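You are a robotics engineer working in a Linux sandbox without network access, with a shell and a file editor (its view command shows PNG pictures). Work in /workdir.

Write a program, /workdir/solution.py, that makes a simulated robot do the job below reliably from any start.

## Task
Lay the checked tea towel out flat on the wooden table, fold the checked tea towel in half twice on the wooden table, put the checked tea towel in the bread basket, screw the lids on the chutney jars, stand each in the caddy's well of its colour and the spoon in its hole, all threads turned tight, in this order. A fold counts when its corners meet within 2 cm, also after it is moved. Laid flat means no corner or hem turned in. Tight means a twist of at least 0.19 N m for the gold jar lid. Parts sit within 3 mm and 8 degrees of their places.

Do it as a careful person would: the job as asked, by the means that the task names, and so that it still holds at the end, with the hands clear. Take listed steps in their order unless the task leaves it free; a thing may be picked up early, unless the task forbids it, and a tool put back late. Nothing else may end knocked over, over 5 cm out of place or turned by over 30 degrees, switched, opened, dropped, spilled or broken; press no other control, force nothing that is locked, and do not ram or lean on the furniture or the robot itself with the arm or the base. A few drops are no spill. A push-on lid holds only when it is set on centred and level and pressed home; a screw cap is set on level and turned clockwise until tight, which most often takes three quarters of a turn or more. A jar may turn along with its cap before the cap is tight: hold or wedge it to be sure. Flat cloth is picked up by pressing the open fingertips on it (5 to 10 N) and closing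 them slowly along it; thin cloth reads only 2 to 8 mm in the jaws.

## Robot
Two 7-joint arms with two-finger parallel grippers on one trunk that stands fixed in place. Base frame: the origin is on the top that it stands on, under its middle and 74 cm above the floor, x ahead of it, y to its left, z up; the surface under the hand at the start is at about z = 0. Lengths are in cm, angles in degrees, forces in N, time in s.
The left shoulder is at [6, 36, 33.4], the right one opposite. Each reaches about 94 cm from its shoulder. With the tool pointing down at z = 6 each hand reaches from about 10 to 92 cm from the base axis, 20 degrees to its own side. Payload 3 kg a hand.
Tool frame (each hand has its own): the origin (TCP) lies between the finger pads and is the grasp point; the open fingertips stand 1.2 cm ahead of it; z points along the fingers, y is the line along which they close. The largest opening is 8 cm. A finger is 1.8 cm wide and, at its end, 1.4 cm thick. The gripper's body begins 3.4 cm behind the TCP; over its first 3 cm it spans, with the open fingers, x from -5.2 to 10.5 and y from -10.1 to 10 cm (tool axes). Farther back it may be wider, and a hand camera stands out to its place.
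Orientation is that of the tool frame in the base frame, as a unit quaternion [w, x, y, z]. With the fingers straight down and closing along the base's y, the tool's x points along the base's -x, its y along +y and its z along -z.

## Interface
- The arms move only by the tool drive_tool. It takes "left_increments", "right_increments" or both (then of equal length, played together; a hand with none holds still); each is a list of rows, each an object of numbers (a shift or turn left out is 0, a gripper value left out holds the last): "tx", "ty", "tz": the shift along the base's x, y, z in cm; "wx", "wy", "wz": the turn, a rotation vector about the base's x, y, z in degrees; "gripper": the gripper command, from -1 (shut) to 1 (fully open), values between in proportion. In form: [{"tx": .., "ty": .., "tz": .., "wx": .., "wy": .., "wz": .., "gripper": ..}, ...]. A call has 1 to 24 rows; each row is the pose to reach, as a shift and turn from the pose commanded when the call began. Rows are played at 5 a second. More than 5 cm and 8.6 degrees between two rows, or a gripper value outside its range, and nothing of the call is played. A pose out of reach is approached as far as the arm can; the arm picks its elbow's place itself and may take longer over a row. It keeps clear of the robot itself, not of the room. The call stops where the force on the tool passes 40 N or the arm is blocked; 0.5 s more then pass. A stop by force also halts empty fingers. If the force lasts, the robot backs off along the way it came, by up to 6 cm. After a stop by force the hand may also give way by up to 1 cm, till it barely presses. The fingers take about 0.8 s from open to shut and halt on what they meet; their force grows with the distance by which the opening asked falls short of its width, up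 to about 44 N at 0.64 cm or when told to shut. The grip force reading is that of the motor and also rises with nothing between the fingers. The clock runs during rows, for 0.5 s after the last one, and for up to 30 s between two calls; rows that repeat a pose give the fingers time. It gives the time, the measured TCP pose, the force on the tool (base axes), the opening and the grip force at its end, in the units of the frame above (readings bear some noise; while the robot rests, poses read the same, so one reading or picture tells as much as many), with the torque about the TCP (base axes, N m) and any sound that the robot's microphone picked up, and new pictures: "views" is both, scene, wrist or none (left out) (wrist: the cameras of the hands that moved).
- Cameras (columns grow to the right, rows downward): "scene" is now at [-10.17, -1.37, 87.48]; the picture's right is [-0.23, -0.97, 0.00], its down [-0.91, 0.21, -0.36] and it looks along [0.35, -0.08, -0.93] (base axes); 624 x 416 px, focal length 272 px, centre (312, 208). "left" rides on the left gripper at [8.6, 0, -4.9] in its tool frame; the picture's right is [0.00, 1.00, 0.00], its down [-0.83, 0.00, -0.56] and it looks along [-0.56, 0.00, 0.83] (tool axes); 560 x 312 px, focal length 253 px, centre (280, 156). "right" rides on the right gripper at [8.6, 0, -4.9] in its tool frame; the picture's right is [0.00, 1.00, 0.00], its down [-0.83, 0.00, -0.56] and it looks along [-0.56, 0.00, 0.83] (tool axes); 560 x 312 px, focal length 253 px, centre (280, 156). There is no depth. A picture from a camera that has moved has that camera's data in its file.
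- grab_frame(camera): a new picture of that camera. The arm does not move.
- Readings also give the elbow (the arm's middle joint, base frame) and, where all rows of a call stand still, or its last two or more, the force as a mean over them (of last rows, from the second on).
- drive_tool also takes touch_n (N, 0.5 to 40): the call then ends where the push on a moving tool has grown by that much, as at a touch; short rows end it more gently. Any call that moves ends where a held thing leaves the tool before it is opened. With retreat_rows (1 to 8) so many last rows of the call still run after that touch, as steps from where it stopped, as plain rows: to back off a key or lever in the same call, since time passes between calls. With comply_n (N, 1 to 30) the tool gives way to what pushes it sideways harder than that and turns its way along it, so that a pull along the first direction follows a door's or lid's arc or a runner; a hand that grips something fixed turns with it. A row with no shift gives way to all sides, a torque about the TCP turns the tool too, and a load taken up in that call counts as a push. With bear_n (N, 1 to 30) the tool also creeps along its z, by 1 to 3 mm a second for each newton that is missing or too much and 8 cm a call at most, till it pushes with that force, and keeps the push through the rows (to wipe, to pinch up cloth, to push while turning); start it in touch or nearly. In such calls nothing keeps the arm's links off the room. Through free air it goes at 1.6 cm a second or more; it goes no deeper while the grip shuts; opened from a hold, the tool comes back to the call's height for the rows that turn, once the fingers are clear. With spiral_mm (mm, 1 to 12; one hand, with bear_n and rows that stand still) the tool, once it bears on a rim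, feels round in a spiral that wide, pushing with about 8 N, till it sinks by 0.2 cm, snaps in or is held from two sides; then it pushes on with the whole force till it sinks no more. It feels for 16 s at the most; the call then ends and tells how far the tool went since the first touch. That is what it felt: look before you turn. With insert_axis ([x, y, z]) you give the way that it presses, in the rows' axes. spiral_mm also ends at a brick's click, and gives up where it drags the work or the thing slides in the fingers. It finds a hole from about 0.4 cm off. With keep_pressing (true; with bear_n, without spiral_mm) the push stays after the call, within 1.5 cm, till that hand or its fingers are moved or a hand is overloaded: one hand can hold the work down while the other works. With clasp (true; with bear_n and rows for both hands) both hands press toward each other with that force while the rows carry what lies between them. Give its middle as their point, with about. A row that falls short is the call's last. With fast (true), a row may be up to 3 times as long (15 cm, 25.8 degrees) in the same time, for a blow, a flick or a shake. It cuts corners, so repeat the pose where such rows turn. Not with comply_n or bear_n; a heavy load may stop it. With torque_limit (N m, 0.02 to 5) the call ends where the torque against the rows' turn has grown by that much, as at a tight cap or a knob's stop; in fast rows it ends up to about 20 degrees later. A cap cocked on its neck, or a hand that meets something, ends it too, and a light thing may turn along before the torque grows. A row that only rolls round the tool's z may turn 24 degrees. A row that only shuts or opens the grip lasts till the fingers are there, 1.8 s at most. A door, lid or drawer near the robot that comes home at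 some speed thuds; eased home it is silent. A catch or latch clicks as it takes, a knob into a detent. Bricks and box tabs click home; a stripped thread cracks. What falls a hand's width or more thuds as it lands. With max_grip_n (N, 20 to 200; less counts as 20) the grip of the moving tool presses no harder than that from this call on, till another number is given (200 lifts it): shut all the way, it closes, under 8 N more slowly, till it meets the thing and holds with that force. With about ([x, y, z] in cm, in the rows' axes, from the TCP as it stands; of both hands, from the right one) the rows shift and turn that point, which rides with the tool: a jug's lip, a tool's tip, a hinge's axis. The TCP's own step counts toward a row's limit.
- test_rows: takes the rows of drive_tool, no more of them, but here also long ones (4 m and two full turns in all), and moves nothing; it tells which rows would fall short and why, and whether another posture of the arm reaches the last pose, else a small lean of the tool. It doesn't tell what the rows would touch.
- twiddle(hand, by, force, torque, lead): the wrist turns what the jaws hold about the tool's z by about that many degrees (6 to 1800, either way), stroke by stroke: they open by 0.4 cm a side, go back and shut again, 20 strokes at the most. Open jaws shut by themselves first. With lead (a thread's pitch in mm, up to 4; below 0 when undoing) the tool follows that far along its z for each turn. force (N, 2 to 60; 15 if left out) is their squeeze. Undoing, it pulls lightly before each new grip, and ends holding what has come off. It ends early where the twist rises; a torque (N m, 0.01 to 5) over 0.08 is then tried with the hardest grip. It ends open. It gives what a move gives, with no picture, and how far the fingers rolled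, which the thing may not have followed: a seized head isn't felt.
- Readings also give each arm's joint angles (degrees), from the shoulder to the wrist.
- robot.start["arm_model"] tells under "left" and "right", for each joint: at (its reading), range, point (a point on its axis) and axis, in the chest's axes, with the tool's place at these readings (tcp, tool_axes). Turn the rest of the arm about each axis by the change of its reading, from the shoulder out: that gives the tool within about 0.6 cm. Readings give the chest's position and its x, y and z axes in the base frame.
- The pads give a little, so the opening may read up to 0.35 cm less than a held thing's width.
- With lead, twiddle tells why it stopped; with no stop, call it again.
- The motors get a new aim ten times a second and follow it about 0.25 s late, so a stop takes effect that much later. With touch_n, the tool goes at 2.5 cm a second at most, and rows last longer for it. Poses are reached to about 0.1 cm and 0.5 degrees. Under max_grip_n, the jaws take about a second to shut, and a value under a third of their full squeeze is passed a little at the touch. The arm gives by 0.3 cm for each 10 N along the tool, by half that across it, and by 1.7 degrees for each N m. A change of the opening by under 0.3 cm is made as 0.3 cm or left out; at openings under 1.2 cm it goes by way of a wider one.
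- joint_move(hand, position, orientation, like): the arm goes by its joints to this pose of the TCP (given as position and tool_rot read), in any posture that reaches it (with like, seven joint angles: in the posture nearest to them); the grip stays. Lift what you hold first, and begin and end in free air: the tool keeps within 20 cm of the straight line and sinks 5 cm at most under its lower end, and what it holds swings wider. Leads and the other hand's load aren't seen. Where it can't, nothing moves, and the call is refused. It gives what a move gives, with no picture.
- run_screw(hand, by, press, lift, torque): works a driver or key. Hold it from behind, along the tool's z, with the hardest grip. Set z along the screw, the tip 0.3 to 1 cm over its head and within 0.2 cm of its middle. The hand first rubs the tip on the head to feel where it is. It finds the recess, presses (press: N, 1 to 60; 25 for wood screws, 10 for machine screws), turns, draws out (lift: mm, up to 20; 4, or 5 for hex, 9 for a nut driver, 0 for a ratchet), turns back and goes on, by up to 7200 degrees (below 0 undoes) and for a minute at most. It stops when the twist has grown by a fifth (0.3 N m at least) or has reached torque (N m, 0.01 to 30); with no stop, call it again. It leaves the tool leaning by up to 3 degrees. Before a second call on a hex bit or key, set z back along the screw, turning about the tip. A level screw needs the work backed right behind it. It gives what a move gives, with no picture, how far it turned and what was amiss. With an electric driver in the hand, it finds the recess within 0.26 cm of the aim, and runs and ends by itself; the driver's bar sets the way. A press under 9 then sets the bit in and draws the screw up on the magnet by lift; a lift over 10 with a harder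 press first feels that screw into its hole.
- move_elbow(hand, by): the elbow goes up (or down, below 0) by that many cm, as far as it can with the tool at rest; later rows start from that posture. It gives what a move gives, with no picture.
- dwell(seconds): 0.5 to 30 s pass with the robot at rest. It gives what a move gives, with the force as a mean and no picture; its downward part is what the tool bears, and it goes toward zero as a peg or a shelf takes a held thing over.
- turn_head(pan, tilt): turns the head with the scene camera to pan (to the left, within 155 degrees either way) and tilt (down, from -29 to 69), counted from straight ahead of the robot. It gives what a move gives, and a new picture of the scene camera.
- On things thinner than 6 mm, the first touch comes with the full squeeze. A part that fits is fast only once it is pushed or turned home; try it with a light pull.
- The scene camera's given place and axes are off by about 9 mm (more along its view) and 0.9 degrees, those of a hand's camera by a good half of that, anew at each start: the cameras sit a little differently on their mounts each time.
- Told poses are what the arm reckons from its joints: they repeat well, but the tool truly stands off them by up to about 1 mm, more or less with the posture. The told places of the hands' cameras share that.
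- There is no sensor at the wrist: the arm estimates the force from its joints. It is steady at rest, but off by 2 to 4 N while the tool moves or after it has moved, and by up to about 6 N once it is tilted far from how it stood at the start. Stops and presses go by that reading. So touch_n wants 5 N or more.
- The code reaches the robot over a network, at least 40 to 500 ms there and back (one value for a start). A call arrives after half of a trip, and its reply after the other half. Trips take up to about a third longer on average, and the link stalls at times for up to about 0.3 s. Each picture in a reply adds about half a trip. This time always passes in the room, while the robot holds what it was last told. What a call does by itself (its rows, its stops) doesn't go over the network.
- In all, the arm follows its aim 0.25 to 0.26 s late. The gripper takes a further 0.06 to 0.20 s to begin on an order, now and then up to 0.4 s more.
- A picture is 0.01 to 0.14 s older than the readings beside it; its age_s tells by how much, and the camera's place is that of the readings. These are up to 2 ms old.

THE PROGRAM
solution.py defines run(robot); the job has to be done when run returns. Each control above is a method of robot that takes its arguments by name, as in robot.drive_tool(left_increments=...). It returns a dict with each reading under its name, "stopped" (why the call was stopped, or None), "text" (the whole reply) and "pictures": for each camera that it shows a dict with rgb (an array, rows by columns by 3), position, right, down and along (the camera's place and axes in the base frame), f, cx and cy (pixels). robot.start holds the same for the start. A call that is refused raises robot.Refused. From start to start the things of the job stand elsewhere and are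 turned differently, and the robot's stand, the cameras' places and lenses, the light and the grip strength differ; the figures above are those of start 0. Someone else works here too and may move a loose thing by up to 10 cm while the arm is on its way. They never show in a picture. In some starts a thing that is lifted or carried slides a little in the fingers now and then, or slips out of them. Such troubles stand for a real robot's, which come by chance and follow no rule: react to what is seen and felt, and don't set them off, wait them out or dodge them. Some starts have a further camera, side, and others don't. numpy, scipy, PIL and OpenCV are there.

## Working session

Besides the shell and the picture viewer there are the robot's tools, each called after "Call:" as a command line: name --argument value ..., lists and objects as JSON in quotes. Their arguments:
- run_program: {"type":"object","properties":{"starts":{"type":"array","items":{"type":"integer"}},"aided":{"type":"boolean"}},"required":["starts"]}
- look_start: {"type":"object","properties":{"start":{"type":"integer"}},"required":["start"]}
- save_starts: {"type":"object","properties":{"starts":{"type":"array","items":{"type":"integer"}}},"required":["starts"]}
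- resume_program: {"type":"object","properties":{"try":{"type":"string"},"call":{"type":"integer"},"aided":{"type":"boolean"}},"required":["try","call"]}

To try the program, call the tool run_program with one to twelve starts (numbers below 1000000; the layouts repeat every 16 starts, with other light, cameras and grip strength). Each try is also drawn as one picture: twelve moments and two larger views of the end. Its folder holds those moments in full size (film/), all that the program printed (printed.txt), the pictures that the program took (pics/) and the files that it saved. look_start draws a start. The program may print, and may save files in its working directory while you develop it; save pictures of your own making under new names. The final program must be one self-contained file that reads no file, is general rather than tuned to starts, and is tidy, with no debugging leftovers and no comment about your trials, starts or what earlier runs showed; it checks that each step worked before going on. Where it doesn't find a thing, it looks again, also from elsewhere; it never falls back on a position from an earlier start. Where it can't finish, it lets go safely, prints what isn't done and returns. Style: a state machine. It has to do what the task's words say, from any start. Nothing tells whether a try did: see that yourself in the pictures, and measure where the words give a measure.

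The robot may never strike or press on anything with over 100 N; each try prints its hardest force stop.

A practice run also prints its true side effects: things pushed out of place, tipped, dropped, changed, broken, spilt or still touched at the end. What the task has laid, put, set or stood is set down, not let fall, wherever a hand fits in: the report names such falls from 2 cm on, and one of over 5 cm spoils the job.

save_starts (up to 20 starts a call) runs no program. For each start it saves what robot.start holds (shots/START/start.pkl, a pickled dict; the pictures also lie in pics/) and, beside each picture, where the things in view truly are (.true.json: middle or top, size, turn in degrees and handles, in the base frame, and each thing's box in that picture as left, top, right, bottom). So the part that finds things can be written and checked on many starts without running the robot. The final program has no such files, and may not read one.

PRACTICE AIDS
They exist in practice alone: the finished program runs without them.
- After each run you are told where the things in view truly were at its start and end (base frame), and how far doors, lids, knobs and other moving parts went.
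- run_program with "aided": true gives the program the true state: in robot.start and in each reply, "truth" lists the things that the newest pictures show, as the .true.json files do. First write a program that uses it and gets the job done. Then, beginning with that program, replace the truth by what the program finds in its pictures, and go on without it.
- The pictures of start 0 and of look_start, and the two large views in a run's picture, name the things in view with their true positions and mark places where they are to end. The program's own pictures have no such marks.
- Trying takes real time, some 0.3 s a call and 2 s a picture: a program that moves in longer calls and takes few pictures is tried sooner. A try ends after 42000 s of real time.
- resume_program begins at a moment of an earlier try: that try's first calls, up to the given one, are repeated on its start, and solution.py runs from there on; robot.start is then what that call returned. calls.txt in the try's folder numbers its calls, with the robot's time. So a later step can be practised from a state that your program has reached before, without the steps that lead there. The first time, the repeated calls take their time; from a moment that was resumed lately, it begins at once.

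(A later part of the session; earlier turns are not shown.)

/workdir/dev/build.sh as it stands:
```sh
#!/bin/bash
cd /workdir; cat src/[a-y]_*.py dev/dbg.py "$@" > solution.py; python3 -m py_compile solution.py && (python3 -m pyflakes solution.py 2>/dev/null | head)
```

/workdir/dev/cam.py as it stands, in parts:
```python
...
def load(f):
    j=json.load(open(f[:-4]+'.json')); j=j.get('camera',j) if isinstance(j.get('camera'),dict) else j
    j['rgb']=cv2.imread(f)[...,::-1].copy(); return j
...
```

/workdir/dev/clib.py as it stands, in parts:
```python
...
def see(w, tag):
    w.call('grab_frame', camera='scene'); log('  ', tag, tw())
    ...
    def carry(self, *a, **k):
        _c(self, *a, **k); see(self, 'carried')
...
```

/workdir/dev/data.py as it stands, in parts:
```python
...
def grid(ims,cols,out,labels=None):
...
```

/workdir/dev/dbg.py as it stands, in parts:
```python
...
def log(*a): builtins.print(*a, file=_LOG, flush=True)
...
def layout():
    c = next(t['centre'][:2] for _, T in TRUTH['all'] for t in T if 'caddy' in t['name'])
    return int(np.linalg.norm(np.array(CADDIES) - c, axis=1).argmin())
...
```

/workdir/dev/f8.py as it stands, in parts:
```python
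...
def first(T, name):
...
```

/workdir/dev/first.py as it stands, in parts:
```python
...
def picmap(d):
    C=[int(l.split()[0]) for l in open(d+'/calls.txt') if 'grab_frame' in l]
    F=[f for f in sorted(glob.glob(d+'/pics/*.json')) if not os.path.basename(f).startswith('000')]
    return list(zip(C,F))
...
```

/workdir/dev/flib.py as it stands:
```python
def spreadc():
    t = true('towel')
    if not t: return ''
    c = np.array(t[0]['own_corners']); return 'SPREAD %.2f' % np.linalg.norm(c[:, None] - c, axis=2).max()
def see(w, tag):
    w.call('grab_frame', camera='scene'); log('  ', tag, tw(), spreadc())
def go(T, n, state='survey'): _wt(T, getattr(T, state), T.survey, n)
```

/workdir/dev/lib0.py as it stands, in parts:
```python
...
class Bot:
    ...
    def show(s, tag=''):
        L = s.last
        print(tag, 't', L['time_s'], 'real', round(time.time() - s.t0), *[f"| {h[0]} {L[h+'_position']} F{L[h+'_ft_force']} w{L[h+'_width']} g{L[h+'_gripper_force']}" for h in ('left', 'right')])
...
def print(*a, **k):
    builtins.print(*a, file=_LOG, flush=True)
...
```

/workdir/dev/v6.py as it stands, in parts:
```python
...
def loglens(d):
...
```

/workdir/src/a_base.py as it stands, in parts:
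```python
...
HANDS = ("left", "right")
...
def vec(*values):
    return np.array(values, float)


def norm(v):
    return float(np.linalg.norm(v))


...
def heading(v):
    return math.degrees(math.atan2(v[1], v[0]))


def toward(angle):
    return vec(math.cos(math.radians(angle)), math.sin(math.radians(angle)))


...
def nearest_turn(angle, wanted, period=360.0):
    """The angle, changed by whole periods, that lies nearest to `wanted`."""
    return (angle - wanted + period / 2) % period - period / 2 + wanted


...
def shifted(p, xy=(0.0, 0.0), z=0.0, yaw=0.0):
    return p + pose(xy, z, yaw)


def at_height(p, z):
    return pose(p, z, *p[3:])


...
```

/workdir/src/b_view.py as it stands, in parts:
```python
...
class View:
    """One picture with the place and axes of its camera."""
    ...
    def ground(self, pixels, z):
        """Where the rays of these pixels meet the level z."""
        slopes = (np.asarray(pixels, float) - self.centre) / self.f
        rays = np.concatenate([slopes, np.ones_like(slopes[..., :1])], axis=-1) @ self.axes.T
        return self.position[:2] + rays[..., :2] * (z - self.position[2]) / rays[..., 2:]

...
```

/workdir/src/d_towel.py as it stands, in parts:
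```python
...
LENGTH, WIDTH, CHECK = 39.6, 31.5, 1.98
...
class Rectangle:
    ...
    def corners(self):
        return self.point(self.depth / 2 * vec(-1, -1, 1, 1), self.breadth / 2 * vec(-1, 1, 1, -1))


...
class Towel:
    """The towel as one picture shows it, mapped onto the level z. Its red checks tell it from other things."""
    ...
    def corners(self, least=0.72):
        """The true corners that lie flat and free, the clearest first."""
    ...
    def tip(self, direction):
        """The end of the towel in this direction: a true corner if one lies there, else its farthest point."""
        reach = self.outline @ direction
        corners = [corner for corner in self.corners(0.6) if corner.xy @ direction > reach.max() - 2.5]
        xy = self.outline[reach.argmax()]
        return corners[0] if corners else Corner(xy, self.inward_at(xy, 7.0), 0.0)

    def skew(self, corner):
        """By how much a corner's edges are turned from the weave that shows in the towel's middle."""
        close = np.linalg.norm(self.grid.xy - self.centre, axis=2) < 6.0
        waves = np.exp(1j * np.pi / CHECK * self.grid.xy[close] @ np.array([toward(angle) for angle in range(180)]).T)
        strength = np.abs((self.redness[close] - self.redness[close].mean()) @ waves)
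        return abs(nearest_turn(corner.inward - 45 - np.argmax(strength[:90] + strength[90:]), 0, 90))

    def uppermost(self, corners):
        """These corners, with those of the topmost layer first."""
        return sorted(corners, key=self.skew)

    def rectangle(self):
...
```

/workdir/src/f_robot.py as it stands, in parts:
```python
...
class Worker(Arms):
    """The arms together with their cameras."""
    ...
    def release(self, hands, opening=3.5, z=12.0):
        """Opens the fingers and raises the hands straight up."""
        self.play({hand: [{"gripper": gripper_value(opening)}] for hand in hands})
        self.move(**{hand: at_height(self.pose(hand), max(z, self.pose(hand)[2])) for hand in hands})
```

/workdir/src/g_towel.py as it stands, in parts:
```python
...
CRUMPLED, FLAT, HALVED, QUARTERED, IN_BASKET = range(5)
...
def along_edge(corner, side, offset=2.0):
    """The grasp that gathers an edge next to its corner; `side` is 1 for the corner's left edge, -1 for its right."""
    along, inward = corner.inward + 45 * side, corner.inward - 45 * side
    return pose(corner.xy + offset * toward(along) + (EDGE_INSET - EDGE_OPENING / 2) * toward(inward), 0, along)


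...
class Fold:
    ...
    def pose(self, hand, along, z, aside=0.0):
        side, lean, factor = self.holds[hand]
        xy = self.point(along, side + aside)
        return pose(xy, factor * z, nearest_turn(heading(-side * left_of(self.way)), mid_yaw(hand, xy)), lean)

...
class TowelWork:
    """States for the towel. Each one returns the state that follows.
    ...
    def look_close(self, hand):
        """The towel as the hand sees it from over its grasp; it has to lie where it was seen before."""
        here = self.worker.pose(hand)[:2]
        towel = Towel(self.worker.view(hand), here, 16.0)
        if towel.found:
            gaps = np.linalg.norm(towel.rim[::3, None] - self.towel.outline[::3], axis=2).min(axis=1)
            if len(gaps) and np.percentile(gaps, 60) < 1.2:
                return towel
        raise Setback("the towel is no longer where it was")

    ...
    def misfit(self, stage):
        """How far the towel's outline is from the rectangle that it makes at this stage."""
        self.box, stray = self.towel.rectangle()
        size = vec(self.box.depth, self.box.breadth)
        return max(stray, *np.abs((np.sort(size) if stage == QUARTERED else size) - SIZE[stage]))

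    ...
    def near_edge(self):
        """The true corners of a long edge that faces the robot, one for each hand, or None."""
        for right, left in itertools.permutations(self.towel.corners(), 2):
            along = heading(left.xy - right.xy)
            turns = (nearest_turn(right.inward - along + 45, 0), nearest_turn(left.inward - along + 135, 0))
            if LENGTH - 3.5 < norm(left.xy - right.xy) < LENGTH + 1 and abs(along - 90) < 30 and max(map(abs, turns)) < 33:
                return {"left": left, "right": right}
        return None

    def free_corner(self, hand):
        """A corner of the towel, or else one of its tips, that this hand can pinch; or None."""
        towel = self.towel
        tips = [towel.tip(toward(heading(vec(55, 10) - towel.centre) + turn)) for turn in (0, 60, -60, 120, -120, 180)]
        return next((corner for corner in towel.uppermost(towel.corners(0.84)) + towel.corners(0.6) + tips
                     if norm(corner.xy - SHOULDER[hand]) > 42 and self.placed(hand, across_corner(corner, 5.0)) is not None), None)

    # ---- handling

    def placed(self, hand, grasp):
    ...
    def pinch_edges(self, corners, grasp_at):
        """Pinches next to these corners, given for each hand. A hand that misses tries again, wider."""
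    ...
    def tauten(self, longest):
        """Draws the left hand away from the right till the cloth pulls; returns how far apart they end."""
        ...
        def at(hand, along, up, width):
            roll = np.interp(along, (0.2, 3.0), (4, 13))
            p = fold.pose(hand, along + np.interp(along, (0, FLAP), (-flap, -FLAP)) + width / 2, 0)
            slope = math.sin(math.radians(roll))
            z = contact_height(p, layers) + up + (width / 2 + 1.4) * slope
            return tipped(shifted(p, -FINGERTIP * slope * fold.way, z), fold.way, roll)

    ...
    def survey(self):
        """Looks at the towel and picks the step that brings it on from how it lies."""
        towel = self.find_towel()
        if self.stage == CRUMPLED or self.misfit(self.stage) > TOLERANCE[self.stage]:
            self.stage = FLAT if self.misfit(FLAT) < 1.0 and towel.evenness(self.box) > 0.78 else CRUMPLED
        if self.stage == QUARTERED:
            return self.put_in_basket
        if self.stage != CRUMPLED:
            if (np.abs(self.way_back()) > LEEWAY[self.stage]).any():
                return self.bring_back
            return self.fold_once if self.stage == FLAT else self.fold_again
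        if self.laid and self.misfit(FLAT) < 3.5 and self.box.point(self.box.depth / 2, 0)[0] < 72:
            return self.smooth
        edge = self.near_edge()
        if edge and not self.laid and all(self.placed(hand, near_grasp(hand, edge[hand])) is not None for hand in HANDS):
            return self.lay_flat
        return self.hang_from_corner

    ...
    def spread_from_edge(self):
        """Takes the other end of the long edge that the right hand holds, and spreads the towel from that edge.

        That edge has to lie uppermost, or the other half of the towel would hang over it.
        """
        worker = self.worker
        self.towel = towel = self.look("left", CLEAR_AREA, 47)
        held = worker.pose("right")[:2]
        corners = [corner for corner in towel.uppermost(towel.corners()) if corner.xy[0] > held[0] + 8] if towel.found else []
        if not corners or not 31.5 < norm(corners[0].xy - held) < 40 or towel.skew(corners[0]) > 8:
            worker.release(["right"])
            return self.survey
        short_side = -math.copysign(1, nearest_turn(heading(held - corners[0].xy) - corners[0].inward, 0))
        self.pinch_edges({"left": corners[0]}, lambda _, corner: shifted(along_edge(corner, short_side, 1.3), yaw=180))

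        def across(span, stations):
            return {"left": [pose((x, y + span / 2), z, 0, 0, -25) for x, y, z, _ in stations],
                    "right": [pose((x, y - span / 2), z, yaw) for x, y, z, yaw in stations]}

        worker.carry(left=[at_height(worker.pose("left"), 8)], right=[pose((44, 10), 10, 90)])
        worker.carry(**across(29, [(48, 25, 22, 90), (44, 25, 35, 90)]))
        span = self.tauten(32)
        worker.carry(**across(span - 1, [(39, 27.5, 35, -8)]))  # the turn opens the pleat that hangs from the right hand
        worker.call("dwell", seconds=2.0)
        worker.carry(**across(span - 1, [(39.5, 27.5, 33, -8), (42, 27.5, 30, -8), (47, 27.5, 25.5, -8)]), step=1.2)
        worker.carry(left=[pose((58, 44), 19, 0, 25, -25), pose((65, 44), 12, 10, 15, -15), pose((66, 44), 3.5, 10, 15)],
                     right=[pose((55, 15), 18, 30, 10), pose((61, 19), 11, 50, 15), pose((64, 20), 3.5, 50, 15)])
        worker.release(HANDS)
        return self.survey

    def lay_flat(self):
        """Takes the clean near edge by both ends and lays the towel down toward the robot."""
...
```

View /tmp/n.png

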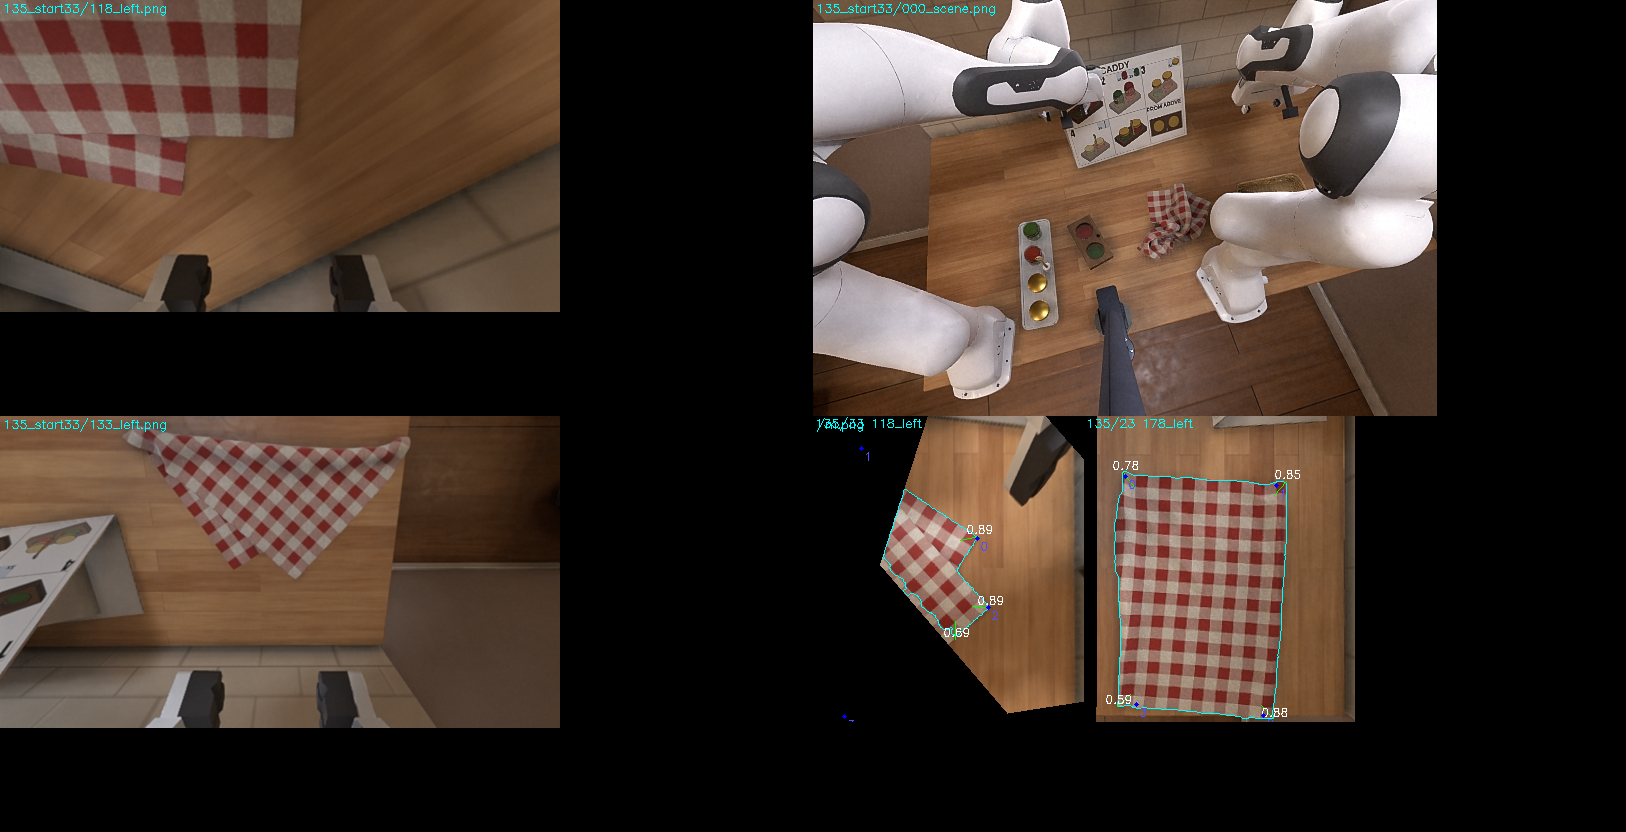

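```bash
cd /workdir; for s in 133_start16 133_start19 133_start20 133_start22 135_start25 135_start27 135_start28 135_start29; do echo $s; awk '/^lay_flat/{f=1} /^(fold_once|hang_from)/{f=0} f&&/look l|^smooth|^bring/{print}' runs/$s/log.txt | cut -c1-150 | head -6; done
```

```text
133_start16
   look l True [54.08 28.15] 31.5x39.7 y-2.1 s2.02 e0.77 (70.5,47.5|0.89) (68.8,7.7|0.89) (39.6,48.9|0.76) (39.8,8.4|0.75) 
smooth  227.8 call 138
   look l True [58.01 28.05] 31.8x39.4 y-2.2 s0.53 e0.92 (74.5,47.5|0.89) (41.4,9.4|0.88) (72.6,7.6|0.87) (43.0,48.4|0.87) 
bring_back  238.6 call 146
   look l True [60.35 28.95] 31.8x39.5 y-2.4 s0.54 e0.91 (74.9,8.4|0.88) (77.0,48.3|0.88) (43.8,10.2|0.87) (45.6,49.4|0.86) 
133_start19
   look l True [53.94 29.67] 31.1x37.6 y-4.0 s2.33 e0.60 (71.0,47.3|0.85) (65.8,8.7|0.79) (39.7,49.4|0.78) (40.0,9.5|0.64) 
smooth  228.0 call 138
   look l True [57.72 29.13] 31.8x38.8 y-5.4 s2.09 e0.66 (75.3,47.0|0.85) (44.0,50.0|0.84) (40.8,10.3|0.71) (70.7,9.4|0.65) 
133_start20
   look l False [53.7  28.46] 31.0x38.8 y-4.3 s2.87 e0.33 (70.5,46.9|0.87) (66.3,7.6|0.87) 
smooth  260.9 call 146
   look l True [57.5  28.17] 31.7x39.0 y-4.5 s1.58 e0.70 (74.7,46.5|0.87) (43.3,48.7|0.87) (70.4,7.3|0.80) (42.1,9.3|0.69) 
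133_start22
   look l True [54.44 28.32] 29.1x39.5 y-3.5 s1.87 e0.77 (70.2,46.8|0.87) (66.5,7.3|0.86) (39.1,9.1|0.67) 
smooth  237.1 call 162
   look l True [57.15 28.09] 31.7x39.2 y-4.5 s0.83 e0.89 (74.2,46.7|0.88) (39.7,9.8|0.87) (42.9,48.9|0.87) (70.5,7.1|0.86) 
bring_back  247.9 call 170
   look l True [60.91 28.37] 31.6x39.1 y-4.5 s0.78 e0.89 (77.8,46.8|0.88) (43.6,10.1|0.87) (46.7,49.0|0.86) (74.3,7.4|0.85) 
135_start25
   look l True [54.42 31.05] 29.8x39.4 y-0.4 s0.76 e0.89 (69.1,11.3|0.89) (68.9,50.7|0.87) (39.2,11.9|0.78) 
smooth  316.3 call 172
   look l True [57.71 30.95] 31.8x39.4 y0.2 s0.90 e0.89 (73.2,11.1|0.89) (41.9,12.0|0.88) (73.0,50.7|0.85) (41.4,50.3|0.75) 
bring_back  329.8 call 180
   look l True [59.58 29.97] 31.8x39.6 y-0.1 s1.09 e0.88 (75.0,9.9|0.88) (43.8,11.2|0.88) (75.0,49.7|0.86) (43.5,49.4|0.77) 
135_start27
   look l True [54.9  29.19] 31.4x40.0 y0.0 s1.24 e0.92 (70.4,9.1|0.88) (70.5,48.8|0.86) (40.4,9.0|0.80) (40.5,49.4|0.78) 
smooth  466.2 call 243
   look l True [58.89 29.11] 31.8x39.6 y-0.1 s0.47 e0.92 (43.2,49.0|0.88) (74.4,9.1|0.87) (74.6,48.6|0.86) (43.4,9.1|0.83) 
bring_back  478.0 call 251
   look l True [59.49 29.47] 31.6x39.7 y-0.2 s0.34 e0.89 (74.9,9.5|0.88) (43.9,49.3|0.87) (75.3,49.1|0.87) (43.9,9.5|0.79) 
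135_start28
   look l True [53.77 30.02] 30.4x39.6 y3.3 s2.19 e0.76 (70.1,11.5|0.86) (39.5,48.7|0.73) (67.6,50.5|0.72) (39.6,8.9|0.68) 
smooth  614.0 call 332
135_start29
   look l True [54.58 30.23] 29.8x39.8 y2.3 s0.93 e0.91 (70.2,11.5|0.89) (68.3,50.4|0.88) (40.7,9.1|0.82) (39.4,49.7|0.66) 
smooth  239.8 call 150
   look l True [57.83 30.3 ] 31.7x39.2 y2.4 s0.76 e0.91 (73.7,11.2|0.89) (72.2,50.5|0.87) (42.9,9.8|0.86) 
bring_back  250.4 call 158
   look l True [58.51 30.31] 31.7x39.2 y2.8 s0.93 e0.92 (74.4,11.2|0.87) (43.6,9.8|0.85) (72.9,50.7|0.85) (41.6,48.7|0.80) 
```

```bash
cd /workdir; python3 - <<'EOF'
s=open('src/d_towel.py').read()
s=s.replace('''    def uppermost(self, corners):
        """These corners, with those of the topmost layer first."""
        return sorted(corners, key=self.skew)
''','''    def long_side(self, corner):
        """1 if a corner's long edge is its left one, -1 if it is its right one, and 0 where that does not show."""
        left, right = (((self.outline - corner.xy) @ toward(corner.inward + turn)).max() for turn in (45, -45))
        return int(np.sign(left - right)) if max(left, right) > WIDTH + 0.5 else 0
''')
open('src/d_towel.py','w').write(s)
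s=open('src/g_towel.py').read()
s=s.replace('''            gaps = np.linalg.norm(towel.rim[::3, None] - self.towel.outline[::3], axis=2).min(axis=1)
            if len(gaps) and np.percentile(gaps, 60) < 1.2:
''','''            expected = self.towel.rim[towel.grid.at(towel.in_sight, self.towel.rim) > 0.9]
            gaps = np.linalg.norm(expected[::3, None] - towel.outline[::3], axis=2).min(axis=1)
            if len(gaps) and np.percentile(gaps, 60) < 1.2:
''')
s=s.replace("itertools.permutations(self.towel.corners(), 2)","itertools.permutations(self.towel.corners(0.55), 2)")
s=s.replace('''        """A corner of the towel, or else one of its tips, that this hand can pinch; or None."""
        towel = self.towel
        tips = [towel.tip(toward(heading(vec(55, 10) - towel.centre) + turn)) for turn in (0, 60, -60, 120, -120, 180)]
        return next((corner for corner in towel.uppermost(towel.corners(0.84)) + towel.corners(0.6) + tips
''','''        """A corner of the towel, or else one of its tips, that this hand can pinch; or None.

        Hung from a corner whose long edge is its right one, the towel later shows a long edge uppermost.
        """
        towel = self.towel
        tips = [towel.tip(toward(heading(vec(55, 10) - towel.centre) + turn)) for turn in (0, 60, -60, 120, -120, 180)]
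        return next((corner for corner in sorted(towel.corners(0.6), key=towel.long_side) + tips
''')
s=s.replace('''        corners = [corner for corner in towel.uppermost(towel.corners()) if corner.xy[0] > held[0] + 8] if towel.found else []
        if not corners or not 31.5 < norm(corners[0].xy - held) < 40 or towel.skew(corners[0]) > 8:
            worker.release(["right"])
            return self.survey
        short_side = -math.copysign(1, nearest_turn(heading(held - corners[0].xy) - corners[0].inward, 0))
        self.pinch_edges({"left": corners[0]}, lambda _, corner: shifted(along_edge(corner, short_side, 1.3), yaw=180))
''','''        corners = [corner for corner in towel.corners() if corner.xy[0] > held[0] + 8] if towel.found else []
        corner = max(corners, key=lambda corner: norm(corner.xy - held), default=None)
        if corner is None or not 28 < norm(corner.xy - held) < 40 or towel.skew(corner) > 8:
            worker.release(["right"])
            return self.survey
        self.pinch_edges({"left": corner}, lambda _, seen: shifted(along_edge(seen, -1, 1.3), yaw=180))
''')
open('src/g_towel.py','w').write(s)
EOF
sed -n 1,97p src/b_view.py | grep -n "def at" -A8; cat dev/env.py; cat > /tmp/t.py <<'EOF'
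exec(open('/workdir/dev/v6.py').read().split("if __name__=='__main__':\n  ims")[0])
exec(open('/workdir/dev/first.py').read().split("if __name__")[0])
for d in sorted(glob.glob('runs/135_start*'))[:6]:
    L=loglens(d[5:]); S=[l.split() for l in open(d+'/log.txt') if ' call ' in l and l.startswith(('hang_from','spread_from'))]
    M=picmap(d)
    for w in S[:5]:
        c0=int(w[-1])
        f=[f for c,f in M if c<=c0][-1] if w[0][0]=='h' else [f for c,f in M if c>c0][0]
        v=View(load(f[:-5]+'.png'),L['left']); T=Towel(v,v.ground(vec(280,115),0))
        print(d[-2:],w[0][:4],[(c.xy.round().tolist(),round(c.likeness,2),T.long_side(c),round(T.skew(c))) for c in T.corners(.6)])
EOF
python3 /tmp/t.py | sed 's/np.float64//g'
```

```text
94:    def at(self, image, xy):
95-        """The image's values at these places; zero off the map."""
96-        cells = (np.asarray(xy, float) - self.low) / self.cell
97-        return ndimage.map_coordinates(image.astype(np.float32), [cells[..., 1], cells[..., 0]], order=1)
import sys,glob; sys.path.insert(0,'/workdir/dev')
from data import pics,grid
for _f in sorted(glob.glob('/workdir/src/[a-y]_*.py')): exec(compile(open(_f).read(),_f,'exec'))
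np.set_printoptions(precision=2,suppress=True,linewidth=200)
def tt(T,name): return [t for t in T if name in t['name'] and 'centre' in t]
22 hang [([37.0, -20.0], (0.86), 0, 5), ([27.0, -40.0], (0.82), 0, 33)]
22 spre [([64.0, 33.0], (0.87), 1, 1), ([62.0, 21.0], (0.86), -1, 18)]
22 hang [([40.0, 46.0], (0.84), -1, 10), ([67.0, 50.0], (0.65), 1, 3)]
22 spre [([64.0, 33.0], (0.9), 1, 8), ([62.0, 23.0], (0.87), -1, 3)]
22 hang [([64.0, 33.0], (0.89), 1, 8), ([62.0, 23.0], (0.86), -1, 3)]
23 hang [([37.0, -20.0], (0.86), 0, 14), ([28.0, -40.0], (0.8), 0, 44)]
23 spre [([62.0, 21.0], (0.89), -1, 15), ([63.0, 32.0], (0.88), 1, 2)]
23 hang [([66.0, 51.0], (0.86), 1, 2), ([68.0, 11.0], (0.84), -1, 11), ([41.0, 10.0], (0.76), 1, 5)]
23 spre [([62.0, 34.0], (0.88), 1, 27), ([57.0, 17.0], (0.85), -1, 3), ([40.0, 51.0], (0.6), -1, 42)]
23 hang [([62.0, 34.0], (0.88), 1, 27), ([57.0, 17.0], (0.85), -1, 0), ([40.0, 52.0], (0.61), -1, 41)]
24 hang [([37.0, -20.0], (0.88), 0, 24), ([28.0, -40.0], (0.81), 0, 2)]
24 spre [([61.0, 29.0], (0.89), 0, 0), ([60.0, 20.0], (0.88), -1, 7)]
24 hang [([61.0, 29.0], (0.89), 1, 1), ([60.0, 20.0], (0.88), -1, 8)]
24 spre [([63.0, 33.0], (0.89), 1, 14)]
24 hang [([63.0, 33.0], (0.88), 1, 14)]
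25 hang [([37.0, -20.0], (0.87), 0, 15), ([28.0, -40.0], (0.8), 0, 45)]
25 hang [([37.0, -21.0], (0.87), 0, 17), ([28.0, -40.0], (0.81), 0, 44)]
25 spre [([62.0, 21.0], (0.89), -1, 15), ([63.0, 32.0], (0.88), 1, 1)]
26 hang [([37.0, -21.0], (0.88), 0, 16), ([28.0, -40.0], (0.79), 0, 43)]
26 spre [([63.0, 32.0], (0.88), 1, 1), ([62.0, 21.0], (0.87), -1, 12)]
26 hang [([40.0, 46.0], (0.74), -1, 14)]
26 spre [([60.0, 24.0], (0.88), 0, 1), ([57.0, 34.0], (0.82), 1, 7)]
26 hang [([59.0, 24.0], (0.86), 0, 1), ([57.0, 34.0], (0.81), 1, 8)]
27 hang [([37.0, -20.0], (0.87), 0, 6), ([28.0, -41.0], (0.8), 0, 34), ([37.0, -34.0], (0.61), 0, 11)]
27 spre [([62.0, 21.0], (0.88), -1, 15), ([64.0, 32.0], (0.88), 1, 0)]
27 hang [([68.0, 49.0], (0.8), 1, 5)]
27 spre [([63.0, 33.0], (0.89), 1, 10), ([62.0, 22.0], (0.89), -1, 3)]
27 hang [([63.0, 33.0], (0.89), 1, 12), ([62.0, 22.0], (0.88), -1, 3)]
```

```bash
cd /workdir; python3 dev/first.py 135 1 before; for s in 22 23 24 26 27 28 30 33; do echo -n "$s: "; awk '/^hang_from/{n++} n==2&&/pinch/{printf "%s | ", $0} n==2&&/^survey/{exit}' runs/135_start$s/log.txt; echo; done
```

```text
['135_start22:185', '135_start23:215', '135_start24:167', '135_start26:183', '135_start27:188', '135_start28:186', '135_start30:188', '135_start33:172']
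22:    pinch l [  64.78   46.63 -125.99] w0.26 |    pinch r [55.78 12.86 83.82] w0.36 | 
23:    pinch l [  63.63   48.11 -131.92] w0.25 |    pinch r [ 40.43  17.37 114.97] w0.31 | 
24:    pinch l [  57.1    29.62 -183.75] w0.28 |    pinch r [47.63 12.54 74.31] w0.28 | 
26:    pinch l [49.39 15.6  64.82] w0.60 |    pinch r [52.48 18.62 87.18] w0.30 | 
27:    pinch l [  65.15   46.31 -130.91] w0.30 |    pinch r [46.32 13.48 76.1 ] w0.27 | 
28:    pinch l [48.21 10.52 58.2 ] w0.25 |    pinch r [55.11 12.88 81.54] w0.28 | 
30:    pinch l [  66.27   43.44 -141.59] w0.38 |    pinch r [48.74 18.94 75.75] w0.28 | 
33:    pinch l [  60.1    32.2  -175.36] w0.26 |    pinch r [47.65 11.69 71.11] w0.24 | 
```

View /tmp/m.png

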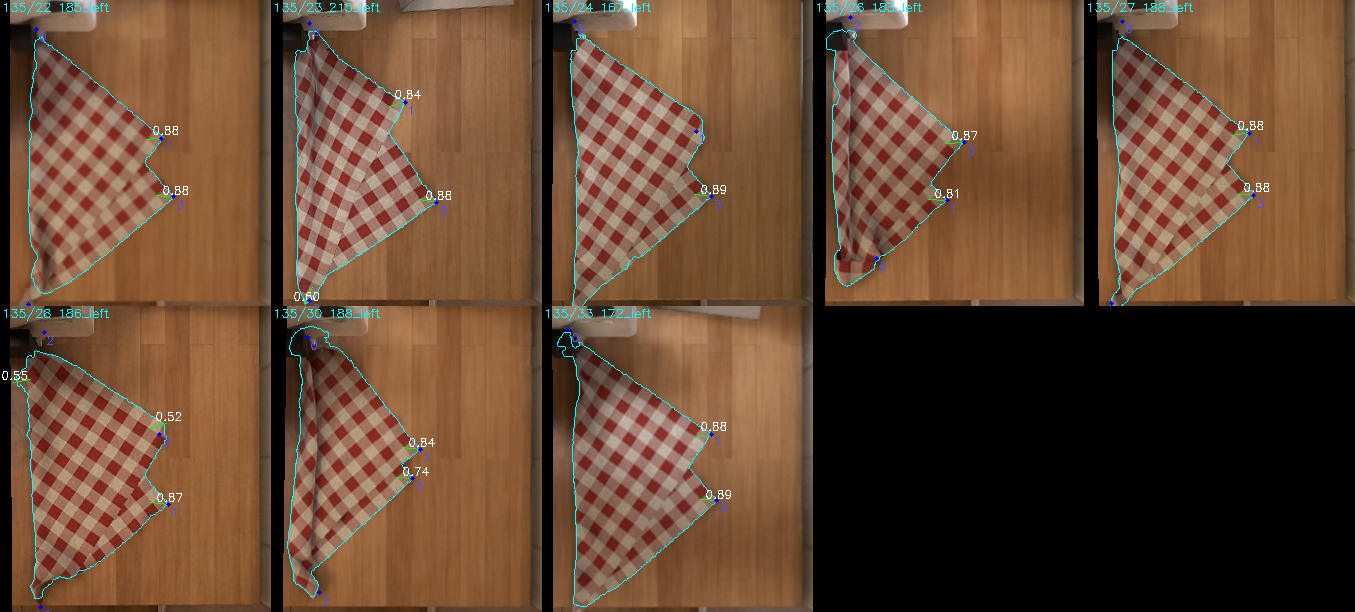

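```bash
cd /workdir; python3 - <<'EOF'
s=open('src/g_towel.py').read()
s=s.replace("towel.skew(corner) > 8:","towel.skew(corner) > 5:")
a=s.index("        def across(span, stations):"); b=s.index("        worker.release(HANDS)\n        return self.survey\n\n    def lay_flat")
s=s[:a]+'''        def across(span, stations):
            return {"left": [pose((x, y + span / 2), z, 0, LLEAN * tilt, -25) for x, y, z, tilt in stations],
                    "right": [pose((x, y - span / 2), z, *(vec(90, 0, 0) + tilt * RTURN)) for x, y, z, tilt in stations]}

        worker.carry(left=[at_height(worker.pose("left"), 8)], right=[pose((44, 10), 10, 90)])
        worker.carry(**across(29, [(48, 25, 22, 0), (45, 25, 35, 0.5)]))
        span = self.tauten(32) - 1
        worker.carry(**across(span, [(41, 27.5, 35, 1)]))
        worker.call("dwell", seconds=2.0)
        worker.carry(**across(span, [(41, 27.5, 33, 1), (43, 27.5, 30, 1), (47.5, 27.5, 25.5, 1)]), step=1.2)
        worker.carry(left=[pose((57, 44), 19, 0, 25, -25), pose((64, 45), 12, 10, 15, -15), pose((66, 45), 3.5, 10, 15)],
                     right=[pose(p, p[2], *(vec(90, 0, 0) + vec(1, p[3], p[4]) * RTURN))
                            for p in ((55, 14, 18, 0.8, 0.9), (62, 17, 11, 0.5, 0.7), (65, 18, 3.5, 0.2, 0.45))])
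'''+s[b:]
s=s.replace("if self.laid and self.misfit(FLAT) < 3.5 and","if self.laid and self.misfit(FLAT) < 5.5 and")
open('src/g_towel.py','w').write(s)
EOF
cat > dev/e3.py <<'EOF'
_sp = TowelWork.spread_from_edge
def spread_from_edge(T):
    global LLEAN, RTURN
    LLEAN, RTURN = ((0, vec(30, -35, -45)), (30, vec(30, -35, -45)), (30, vec(0, -15, -55)))[layout() % 3]; log('VAR', LLEAN, RTURN); _c = Worker.call
    def call(w, name, **k):
        r = _c(w, name, **k)
        if name == 'dwell': see(w, 'hang')
        return r
    Worker.call = call
    try: return _sp(T)
    finally: Worker.call = _c
TowelWork.spread_from_edge = spread_from_edge
def fold_once(T): raise SystemExit
TowelWork.fold_once = fold_once
LIMIT = (16, 25, False)
EOF
dev/build.sh dev/clib.py dev/flib.py src/z_main.py dev/full.py dev/e3.py
```

```text
(no output)
```

Call:
run_program --starts '[16,17,18,19,20,21,22,23,24]' --aided true

```text
start 16: the program ran to its end; ended at 385 s after 215 calls; force stops 0; side effects: none; picture: runs/136_start16/film.png
truly, at the start (base frame, cm): checked tea towel middle [22.6, -24.2, 1.8], its own corners [[19.6, -16.6, 0.1], [14.1, -22.2, 2.0], [29.0, -35.4, 0.3], [36.9, -20.6, 0.1]], 31% lying open; wooden table top [36.9, -26.2, 0.0], turned -90.0 degrees; bread basket top [20.7, -56.4, 0.5], turned -77.0 degrees; wooden caddy middle [22.1, 2.3, 1.2], turned -101.0 degrees; cilantro chutney jar middle [30.8, 18.6, 3.0], turned -85.0 degrees; tomato chutney jar middle [23.0, 18.0, 3.0], turned -85.0 degrees; chutney spoon middle [19.4, 14.4, 6.3], turned -85.0 degrees; gold jar lid middle [15.2, 17.3, 1.1], turned -85.0 degrees; gold jar lid middle [7.4, 16.6, 1.1], turned -85.0 degrees; leaflet middle [64.6, -24.0, 13.3],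 turned -90.0 degrees; bread basket middle [20.7, -56.4, 2.0], turned -77.0 degrees
truly, at the end (base frame, cm): checked tea towel middle [55.8, 30.2, 0.7], its own corners [[68.8, 48.7, 0.1], [44.1, 46.8, 0.1], [51.8, 14.8, 1.0], [65.4, 14.3, 3.3]], 68% lying open; bread basket top [20.7, -56.4, 0.5], turned -77.0 degrees; wooden caddy middle [22.1, 2.3, 1.2], turned -101.0 degrees; cilantro chutney jar middle [30.8, 18.6, 3.0], turned -85.0 degrees; tomato chutney jar middle [23.0, 18.0, 3.0], turned -85.0 degrees; chutney spoon middle [19.4, 14.4, 6.3], turned -85.0 degrees; gold jar lid middle [15.2, 17.3, 1.1], turned -85.0 degrees; gold jar lid middle [7.4, 16.6, 1.1], turned -85.0 degrees; leaflet middle [64.6, -24.0, 13.3], turned -90.0 degrees

start 17: the program ran to its end; ended at 403 s after 209 calls; force stops 0; side effects: none; picture: runs/136_start17/film.png
truly, at the start (base frame, cm): checked tea towel middle [22.6, -24.2, 1.8], its own corners [[19.6, -16.6, 0.1], [14.1, -22.2, 2.0], [29.0, -35.4, 0.3], [36.9, -20.6, 0.1]], 31% lying open; wooden table top [36.9, -26.2, 0.0], turned -90.0 degrees; wooden caddy middle [23.9, 1.7, 1.2], turned -74.0 degrees; cilantro chutney jar middle [30.9, 18.0, 3.0], turned -93.0 degrees; tomato chutney jar middle [23.2, 18.5, 3.0], turned -93.0 degrees; chutney spoon middle [19.1, 15.5, 6.3], turned -93.0 degrees; gold jar lid middle [15.4, 18.9, 1.1], turned -93.0 degrees; gold jar lid middle [7.6, 19.4, 1.1], turned -93.0 degrees; leaflet middle [63.5, -19.4, 13.3], turned -84.0 degrees
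truly, at the end (base frame, cm): checked tea towel middle [54.0, 27.8, 0.4], its own corners [[66.7, 46.3, 1.6], [43.3, 45.1, 0.1], [45.9, 6.1, 0.3], [67.3, 16.1, 0.1]], 76% lying open; wooden caddy middle [23.9, 1.7, 1.2], turned -74.0 degrees; cilantro chutney jar middle [30.9, 18.0, 3.0], turned -93.0 degrees; tomato chutney jar middle [23.2, 18.5, 3.0], turned -93.0 degrees; chutney spoon middle [19.1, 15.5, 6.3], turned -93.0 degrees; gold jar lid middle [15.4, 18.9, 1.1], turned -93.0 degrees; gold jar lid middle [7.6, 19.4, 1.1], turned -93.0 degrees; leaflet middle [63.5, -19.4, 13.3], turned -84.0 degrees

start 18: the program ran to its end; ended at 455 s after 248 calls; force stops 0; side effects: none; picture: runs/136_start18/film.png
truly, at the start (base frame, cm): checked tea towel middle [22.6, -24.2, 1.8], its own corners [[19.6, -16.6, 0.1], [14.1, -22.2, 2.0], [29.0, -35.4, 0.3], [36.9, -20.6, 0.1]], 31% lying open; wooden table top [36.9, -26.2, 0.0], turned -90.0 degrees; wooden caddy middle [20.5, 4.9, 1.2], turned -80.0 degrees; cilantro chutney jar middle [31.1, 20.7, 3.0], turned -82.0 degrees; tomato chutney jar middle [23.4, 19.6, 3.0], turned -82.0 degrees; chutney spoon middle [19.9, 15.9, 6.3], turned -82.0 degrees; gold jar lid middle [15.6, 18.5, 1.1], turned -82.0 degrees; gold jar lid middle [7.9, 17.4, 1.1], turned -82.0 degrees; leaflet middle [62.4, -21.5, 13.3], turned -91.0 degrees; bread basket middle [21.6, -57.0, 2.0], turned -86.0 degrees
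truly, at the end (base frame, cm): checked tea towel middle [55.2, 29.3, 0.7], its own corners [[52.8, 13.2, 0.1], [68.3, 14.9, 0.7], [66.7, 49.6, 0.1], [44.1, 46.0, 0.1]], 71% lying open; wooden table top [36.9, -26.2, 0.0], turned -90.0 degrees; wooden caddy middle [20.5, 4.9, 1.2], turned -80.0 degrees; cilantro chutney jar middle [31.1, 20.7, 3.0], turned -82.0 degrees; tomato chutney jar middle [23.4, 19.6, 3.0], turned -82.0 degrees; chutney spoon middle [19.9, 15.9, 6.3], turned -82.0 degrees; gold jar lid middle [15.6, 18.5, 1.1], turned -82.0 degrees; gold jar lid middle [7.9, 17.4, 1.1], turned -82.0 degrees; bread basket middle [21.6, -57.0, 2.0], turned -86.0 degrees; leaflet middle [62.4, -21.5, 13.3], turned -91.0 degrees

start 19: the program ran to its end; ended at 407 s after 220 calls; force stops 0; side effects: none; picture: runs/136_start19/film.png
truly, at the start (base frame, cm): checked tea towel middle [22.6, -24.2, 1.8], its own corners [[19.6, -16.6, 0.1], [14.1, -22.2, 2.0], [29.0, -35.4, 0.3], [36.9, -20.6, 0.1]], 31% lying open; wooden table top [36.9, -26.2, 0.0], turned -90.0 degrees; wooden caddy middle [20.5, 2.7, 1.2], turned -87.0 degrees; cilantro chutney jar middle [31.0, 18.0, 3.0], turned -86.0 degrees; tomato chutney jar middle [23.2, 17.5, 3.0], turned -86.0 degrees; chutney spoon middle [19.5, 14.1, 6.3], turned -86.0 degrees; gold jar lid middle [15.4, 17.0, 1.1], turned -86.0 degrees; gold jar lid middle [7.7, 16.5, 1.1], turned -86.0 degrees; leaflet middle [65.6, -25.3, 13.3], turned -88.0 degrees; bread basket middle [21.6, -57.3, 2.0], turned -91.0 degrees
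truly, at the end (base frame, cm): checked tea towel middle [45.7, 28.1, 0.6], its own corners [[40.3, 4.4, 2.9], [56.9, 21.7, 0.2], [39.1, 49.2, 0.1], [60.8, 33.9, 1.6]], 45% lying open; wooden table top [36.9, -26.2, 0.0], turned -90.0 degrees; wooden caddy middle [20.5, 2.7, 1.2], turned -87.0 degrees; cilantro chutney jar middle [31.0, 18.0, 3.0], turned -86.0 degrees; tomato chutney jar middle [23.2, 17.5, 3.0], turned -86.0 degrees; chutney spoon middle [19.5, 14.1, 6.3], turned -86.0 degrees; gold jar lid middle [15.4, 17.0, 1.1], turned -86.0 degrees; gold jar lid middle [7.7, 16.5, 1.1], turned -86.0 degrees; narrow dish middle [19.3, 17.3, 1.3], turned -86.0 degrees; leaflet middle [65.6, -25.3, 13.3], turned -88.0 degrees

start 20: the program ran to its end; ended at 510 s after 261 calls; force stops 0; side effects: none; picture: runs/136_start20/film.png
truly, at the start (base frame, cm): checked tea towel middle [22.6, -24.2, 1.8], its own corners [[19.6, -16.6, 0.1], [14.1, -22.2, 2.0], [29.0, -35.4, 0.3], [36.9, -20.6, 0.1]], 31% lying open; wooden table top [36.9, -26.2, 0.0], turned -90.0 degrees; wooden caddy middle [23.6, 2.9, 1.2], turned -89.0 degrees; cilantro chutney jar middle [30.8, 17.1, 3.0], turned -97.0 degrees; tomato chutney jar middle [23.0, 18.1, 3.0], turned -97.0 degrees; chutney spoon middle [18.8, 15.4, 6.3], turned -97.0 degrees; gold jar lid middle [15.3, 19.1, 1.1], turned -97.0 degrees; gold jar lid middle [7.6, 20.1, 1.1], turned -97.0 degrees; leaflet middle [64.7, -18.5, 13.3], turned -90.0 degrees; bread basket middle [20.5, -56.4, 2.0], turned -84.0 degrees
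truly, at the end (base frame, cm): checked tea towel middle [57.0, 29.6, 0.7], its own corners [[66.3, 12.0, 2.8], [51.2, 9.5, 0.1], [39.0, 44.9, 1.3], [68.7, 47.8, 0.2]], 72% lying open; wooden caddy middle [23.6, 2.9, 1.2], turned -89.0 degrees; cilantro chutney jar middle [30.8, 17.1, 3.0], turned -97.0 degrees; tomato chutney jar middle [23.0, 18.1, 3.0], turned -97.0 degrees; chutney spoon middle [18.8, 15.4, 6.3], turned -97.0 degrees; gold jar lid middle [15.3, 19.1, 1.1], turned -97.0 degrees; gold jar lid middle [7.6, 20.1, 1.1], turned -97.0 degrees; leaflet middle [64.7, -18.5, 13.3], turned -90.0 degrees

start 21: the program ran to its end; ended at 446 s after 249 calls; force stops 0; side effects: none; picture: runs/136_start21/film.png
truly, at the start (base frame, cm): checked tea towel middle [22.6, -24.2, 1.8], its own corners [[19.6, -16.6, 0.1], [14.1, -22.2, 2.0], [29.0, -35.4, 0.3], [36.9, -20.6, 0.1]], 31% lying open; wooden table top [36.9, -26.2, 0.0], turned -90.0 degrees; wooden caddy middle [19.7, 2.0, 1.2], turned -118.0 degrees; cilantro chutney jar middle [31.1, 17.5, 3.0], turned -90.0 degrees; tomato chutney jar middle [23.3, 17.5, 3.0], turned -90.0 degrees; chutney spoon middle [19.4, 14.3, 6.3], turned -90.0 degrees; gold jar lid middle [15.5, 17.5, 1.1], turned -90.0 degrees; gold jar lid middle [7.7, 17.5, 1.1], turned -90.0 degrees; leaflet middle [63.0, -19.5, 13.3], turned -85.0 degrees; bread basket middle [17.9, -57.8, 2.0], turned -83.0 degrees; narrow dish middle [19.4, 17.5, 1.3], turned -90.0 degrees
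truly, at the end (base frame, cm): checked tea towel middle [58.7, 27.1, 0.6], its own corners [[53.3, 6.6, 0.1], [64.5, 14.3, 3.0], [66.8, 47.6, 0.1], [41.0, 41.2, 0.1]], 63% lying open; wooden caddy middle [19.7, 2.0, 1.2], turned -118.0 degrees; cilantro chutney jar middle [31.1, 17.5, 3.0], turned -90.0 degrees; tomato chutney jar middle [23.3, 17.5, 3.0], turned -90.0 degrees; chutney spoon middle [19.4, 14.3, 6.3], turned -90.0 degrees; gold jar lid middle [15.5, 17.5, 1.1], turned -90.0 degrees; gold jar lid middle [7.7, 17.5, 1.1], turned -90.0 degrees; leaflet middle [63.0, -19.5, 13.3], turned -85.0 degrees

start 22: the program ran to its end; ended at 379 s after 217 calls; force stops 0; side effects: none; picture: runs/136_start22/film.png
truly, at the start (base frame, cm): checked tea towel middle [22.6, -24.2, 1.8], its own corners [[19.6, -16.6, 0.1], [14.1, -22.2, 2.0], [29.0, -35.4, 0.3], [36.9, -20.6, 0.1]], 31% lying open; wooden table top [36.9, -26.2, 0.0], turned -90.0 degrees; wooden caddy middle [20.6, 4.2, 1.2], turned -80.0 degrees; cilantro chutney jar middle [31.3, 18.7, 3.0], turned -92.0 degrees; tomato chutney jar middle [23.5, 18.9, 3.0], turned -92.0 degrees; chutney spoon middle [19.5, 15.8, 6.3], turned -92.0 degrees; gold jar lid middle [15.7, 19.1, 1.1], turned -92.0 degrees; gold jar lid middle [7.9, 19.3, 1.1], turned -92.0 degrees; leaflet middle [63.0, -21.8, 13.3], turned -87.0 degrees; bread basket middle [22.2, -57.5, 2.0], turned -87.0 degrees
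truly, at the end (base frame, cm): checked tea towel middle [54.4, 29.2, 0.4], its own corners [[47.8, 9.0, 0.1], [65.6, 13.7, 2.2], [66.9, 49.4, 1.3], [42.3, 47.4, 0.7]], 80% lying open; wooden table top [36.9, -26.2, 0.0], turned -90.0 degrees; wooden caddy middle [20.6, 4.2, 1.2], turned -80.0 degrees; cilantro chutney jar middle [31.3, 18.7, 3.0], turned -92.0 degrees; tomato chutney jar middle [23.5, 18.9, 3.0], turned -92.0 degrees; chutney spoon middle [19.5, 15.8, 6.3], turned -92.0 degrees; gold jar lid middle [15.7, 19.1, 1.1], turned -92.0 degrees; gold jar lid middle [7.9, 19.3, 1.1], turned -92.0 degrees; leaflet middle [63.0, -21.8, 13.3], turned -87.0 degrees

start 23: the program ran to its end; ended at 449 s after 220 calls; force stops 0; side effects: none; picture: runs/136_start23/film.png
truly, at the start (base frame, cm): checked tea towel middle [22.6, -24.2, 1.8], its own corners [[19.6, -16.6, 0.1], [14.1, -22.2, 2.0], [29.0, -35.4, 0.3], [36.9, -20.6, 0.1]], 31% lying open; wooden table top [36.9, -26.2, 0.0], turned -90.0 degrees; bread basket top [18.5, -58.3, 0.5], turned -86.0 degrees; wooden caddy middle [18.1, 4.0, 1.2], turned -104.0 degrees; cilantro chutney jar middle [30.9, 20.2, 3.0], turned -84.0 degrees; tomato chutney jar middle [23.2, 19.4, 3.0], turned -84.0 degrees; chutney spoon middle [19.6, 15.8, 6.3], turned -84.0 degrees; gold jar lid middle [15.4, 18.5, 1.1], turned -84.0 degrees; gold jar lid middle [7.7, 17.6, 1.1], turned -84.0 degrees; leaflet middle [64.2, -19.4, 13.3], turned -94.0 degrees; bread basket middle [18.5, -58.3, 2.0], turned -86.0 degrees
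truly, at the end (base frame, cm): checked tea towel middle [59.3, 29.7, 0.1], its own corners [[75.0, 10.0, 0.1], [44.0, 11.1, 1.5], [44.5, 48.3, 2.1], [74.8, 49.6, 0.3]], 98% lying open; wooden table top [36.9, -26.2, 0.0], turned -90.0 degrees; bread basket top [18.5, -58.3, 0.5], turned -86.0 degrees; wooden caddy middle [18.1, 4.0, 1.2], turned -104.0 degrees; cilantro chutney jar middle [30.9, 20.2, 3.0], turned -84.0 degrees; tomato chutney jar middle [23.2, 19.4, 3.0], turned -84.0 degrees; chutney spoon middle [19.6, 15.8, 6.3], turned -84.0 degrees; gold jar lid middle [15.4, 18.5, 1.1], turned -84.0 degrees; gold jar lid middle [7.7, 17.6, 1.1], turned -84.0 degrees; bread basket middle [18.5, -58.3, 2.0], turned -86.0 degrees

start 24: the program ran to its end; ended at 411 s after 211 calls; force stops 0; side effects: none; picture: runs/136_start24/film.png
truly, at the start (base frame, cm): checked tea towel middle [22.6, -24.2, 1.8], its own corners [[19.6, -16.6, 0.1], [14.1, -22.2, 2.0], [29.0, -35.4, 0.3], [36.9, -20.6, 0.1]], 31% lying open; wooden table top [36.9, -26.2, 0.0], turned -90.0 degrees; wooden caddy middle [23.3, 1.8, 1.2], turned -78.0 degrees; cilantro chutney jar middle [31.3, 21.7, 3.0], turned -84.0 degrees; tomato chutney jar middle [23.5, 20.9, 3.0], turned -84.0 degrees; chutney spoon middle [19.9, 17.3, 6.3], turned -84.0 degrees; gold jar lid middle [15.7, 20.1, 1.1], turned -84.0 degrees; gold jar lid middle [8.0, 19.3, 1.1], turned -84.0 degrees; leaflet middle [65.6, -23.4, 13.3], turned -94.0 degrees; bread basket middle [20.0, -59.3, 2.0], turned -90.0 degrees
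truly, at the end (base frame, cm): checked tea towel middle [57.1, 28.1, 0.7], its own corners [[48.7, 11.2, 0.1], [67.0, 13.3, 0.1], [68.0, 48.3, 0.1], [43.1, 44.4, 0.1]], 69% lying open; wooden table top [36.9, -26.2, 0.0], turned -90.0 degrees; wooden caddy middle [23.3, 1.8, 1.2], turned -78.0 degrees; cilantro chutney jar middle [31.3, 21.7, 3.0], turned -84.0 degrees; tomato chutney jar middle [23.5, 20.9, 3.0], turned -84.0 degrees; chutney spoon middle [19.9, 17.3, 6.3], turned -84.0 degrees; gold jar lid middle [15.7, 20.1, 1.1], turned -84.0 degrees; gold jar lid middle [8.0, 19.3, 1.1], turned -84.0 degrees; leaflet middle [65.6, -23.4, 13.3], turned -94.0 degrees
```

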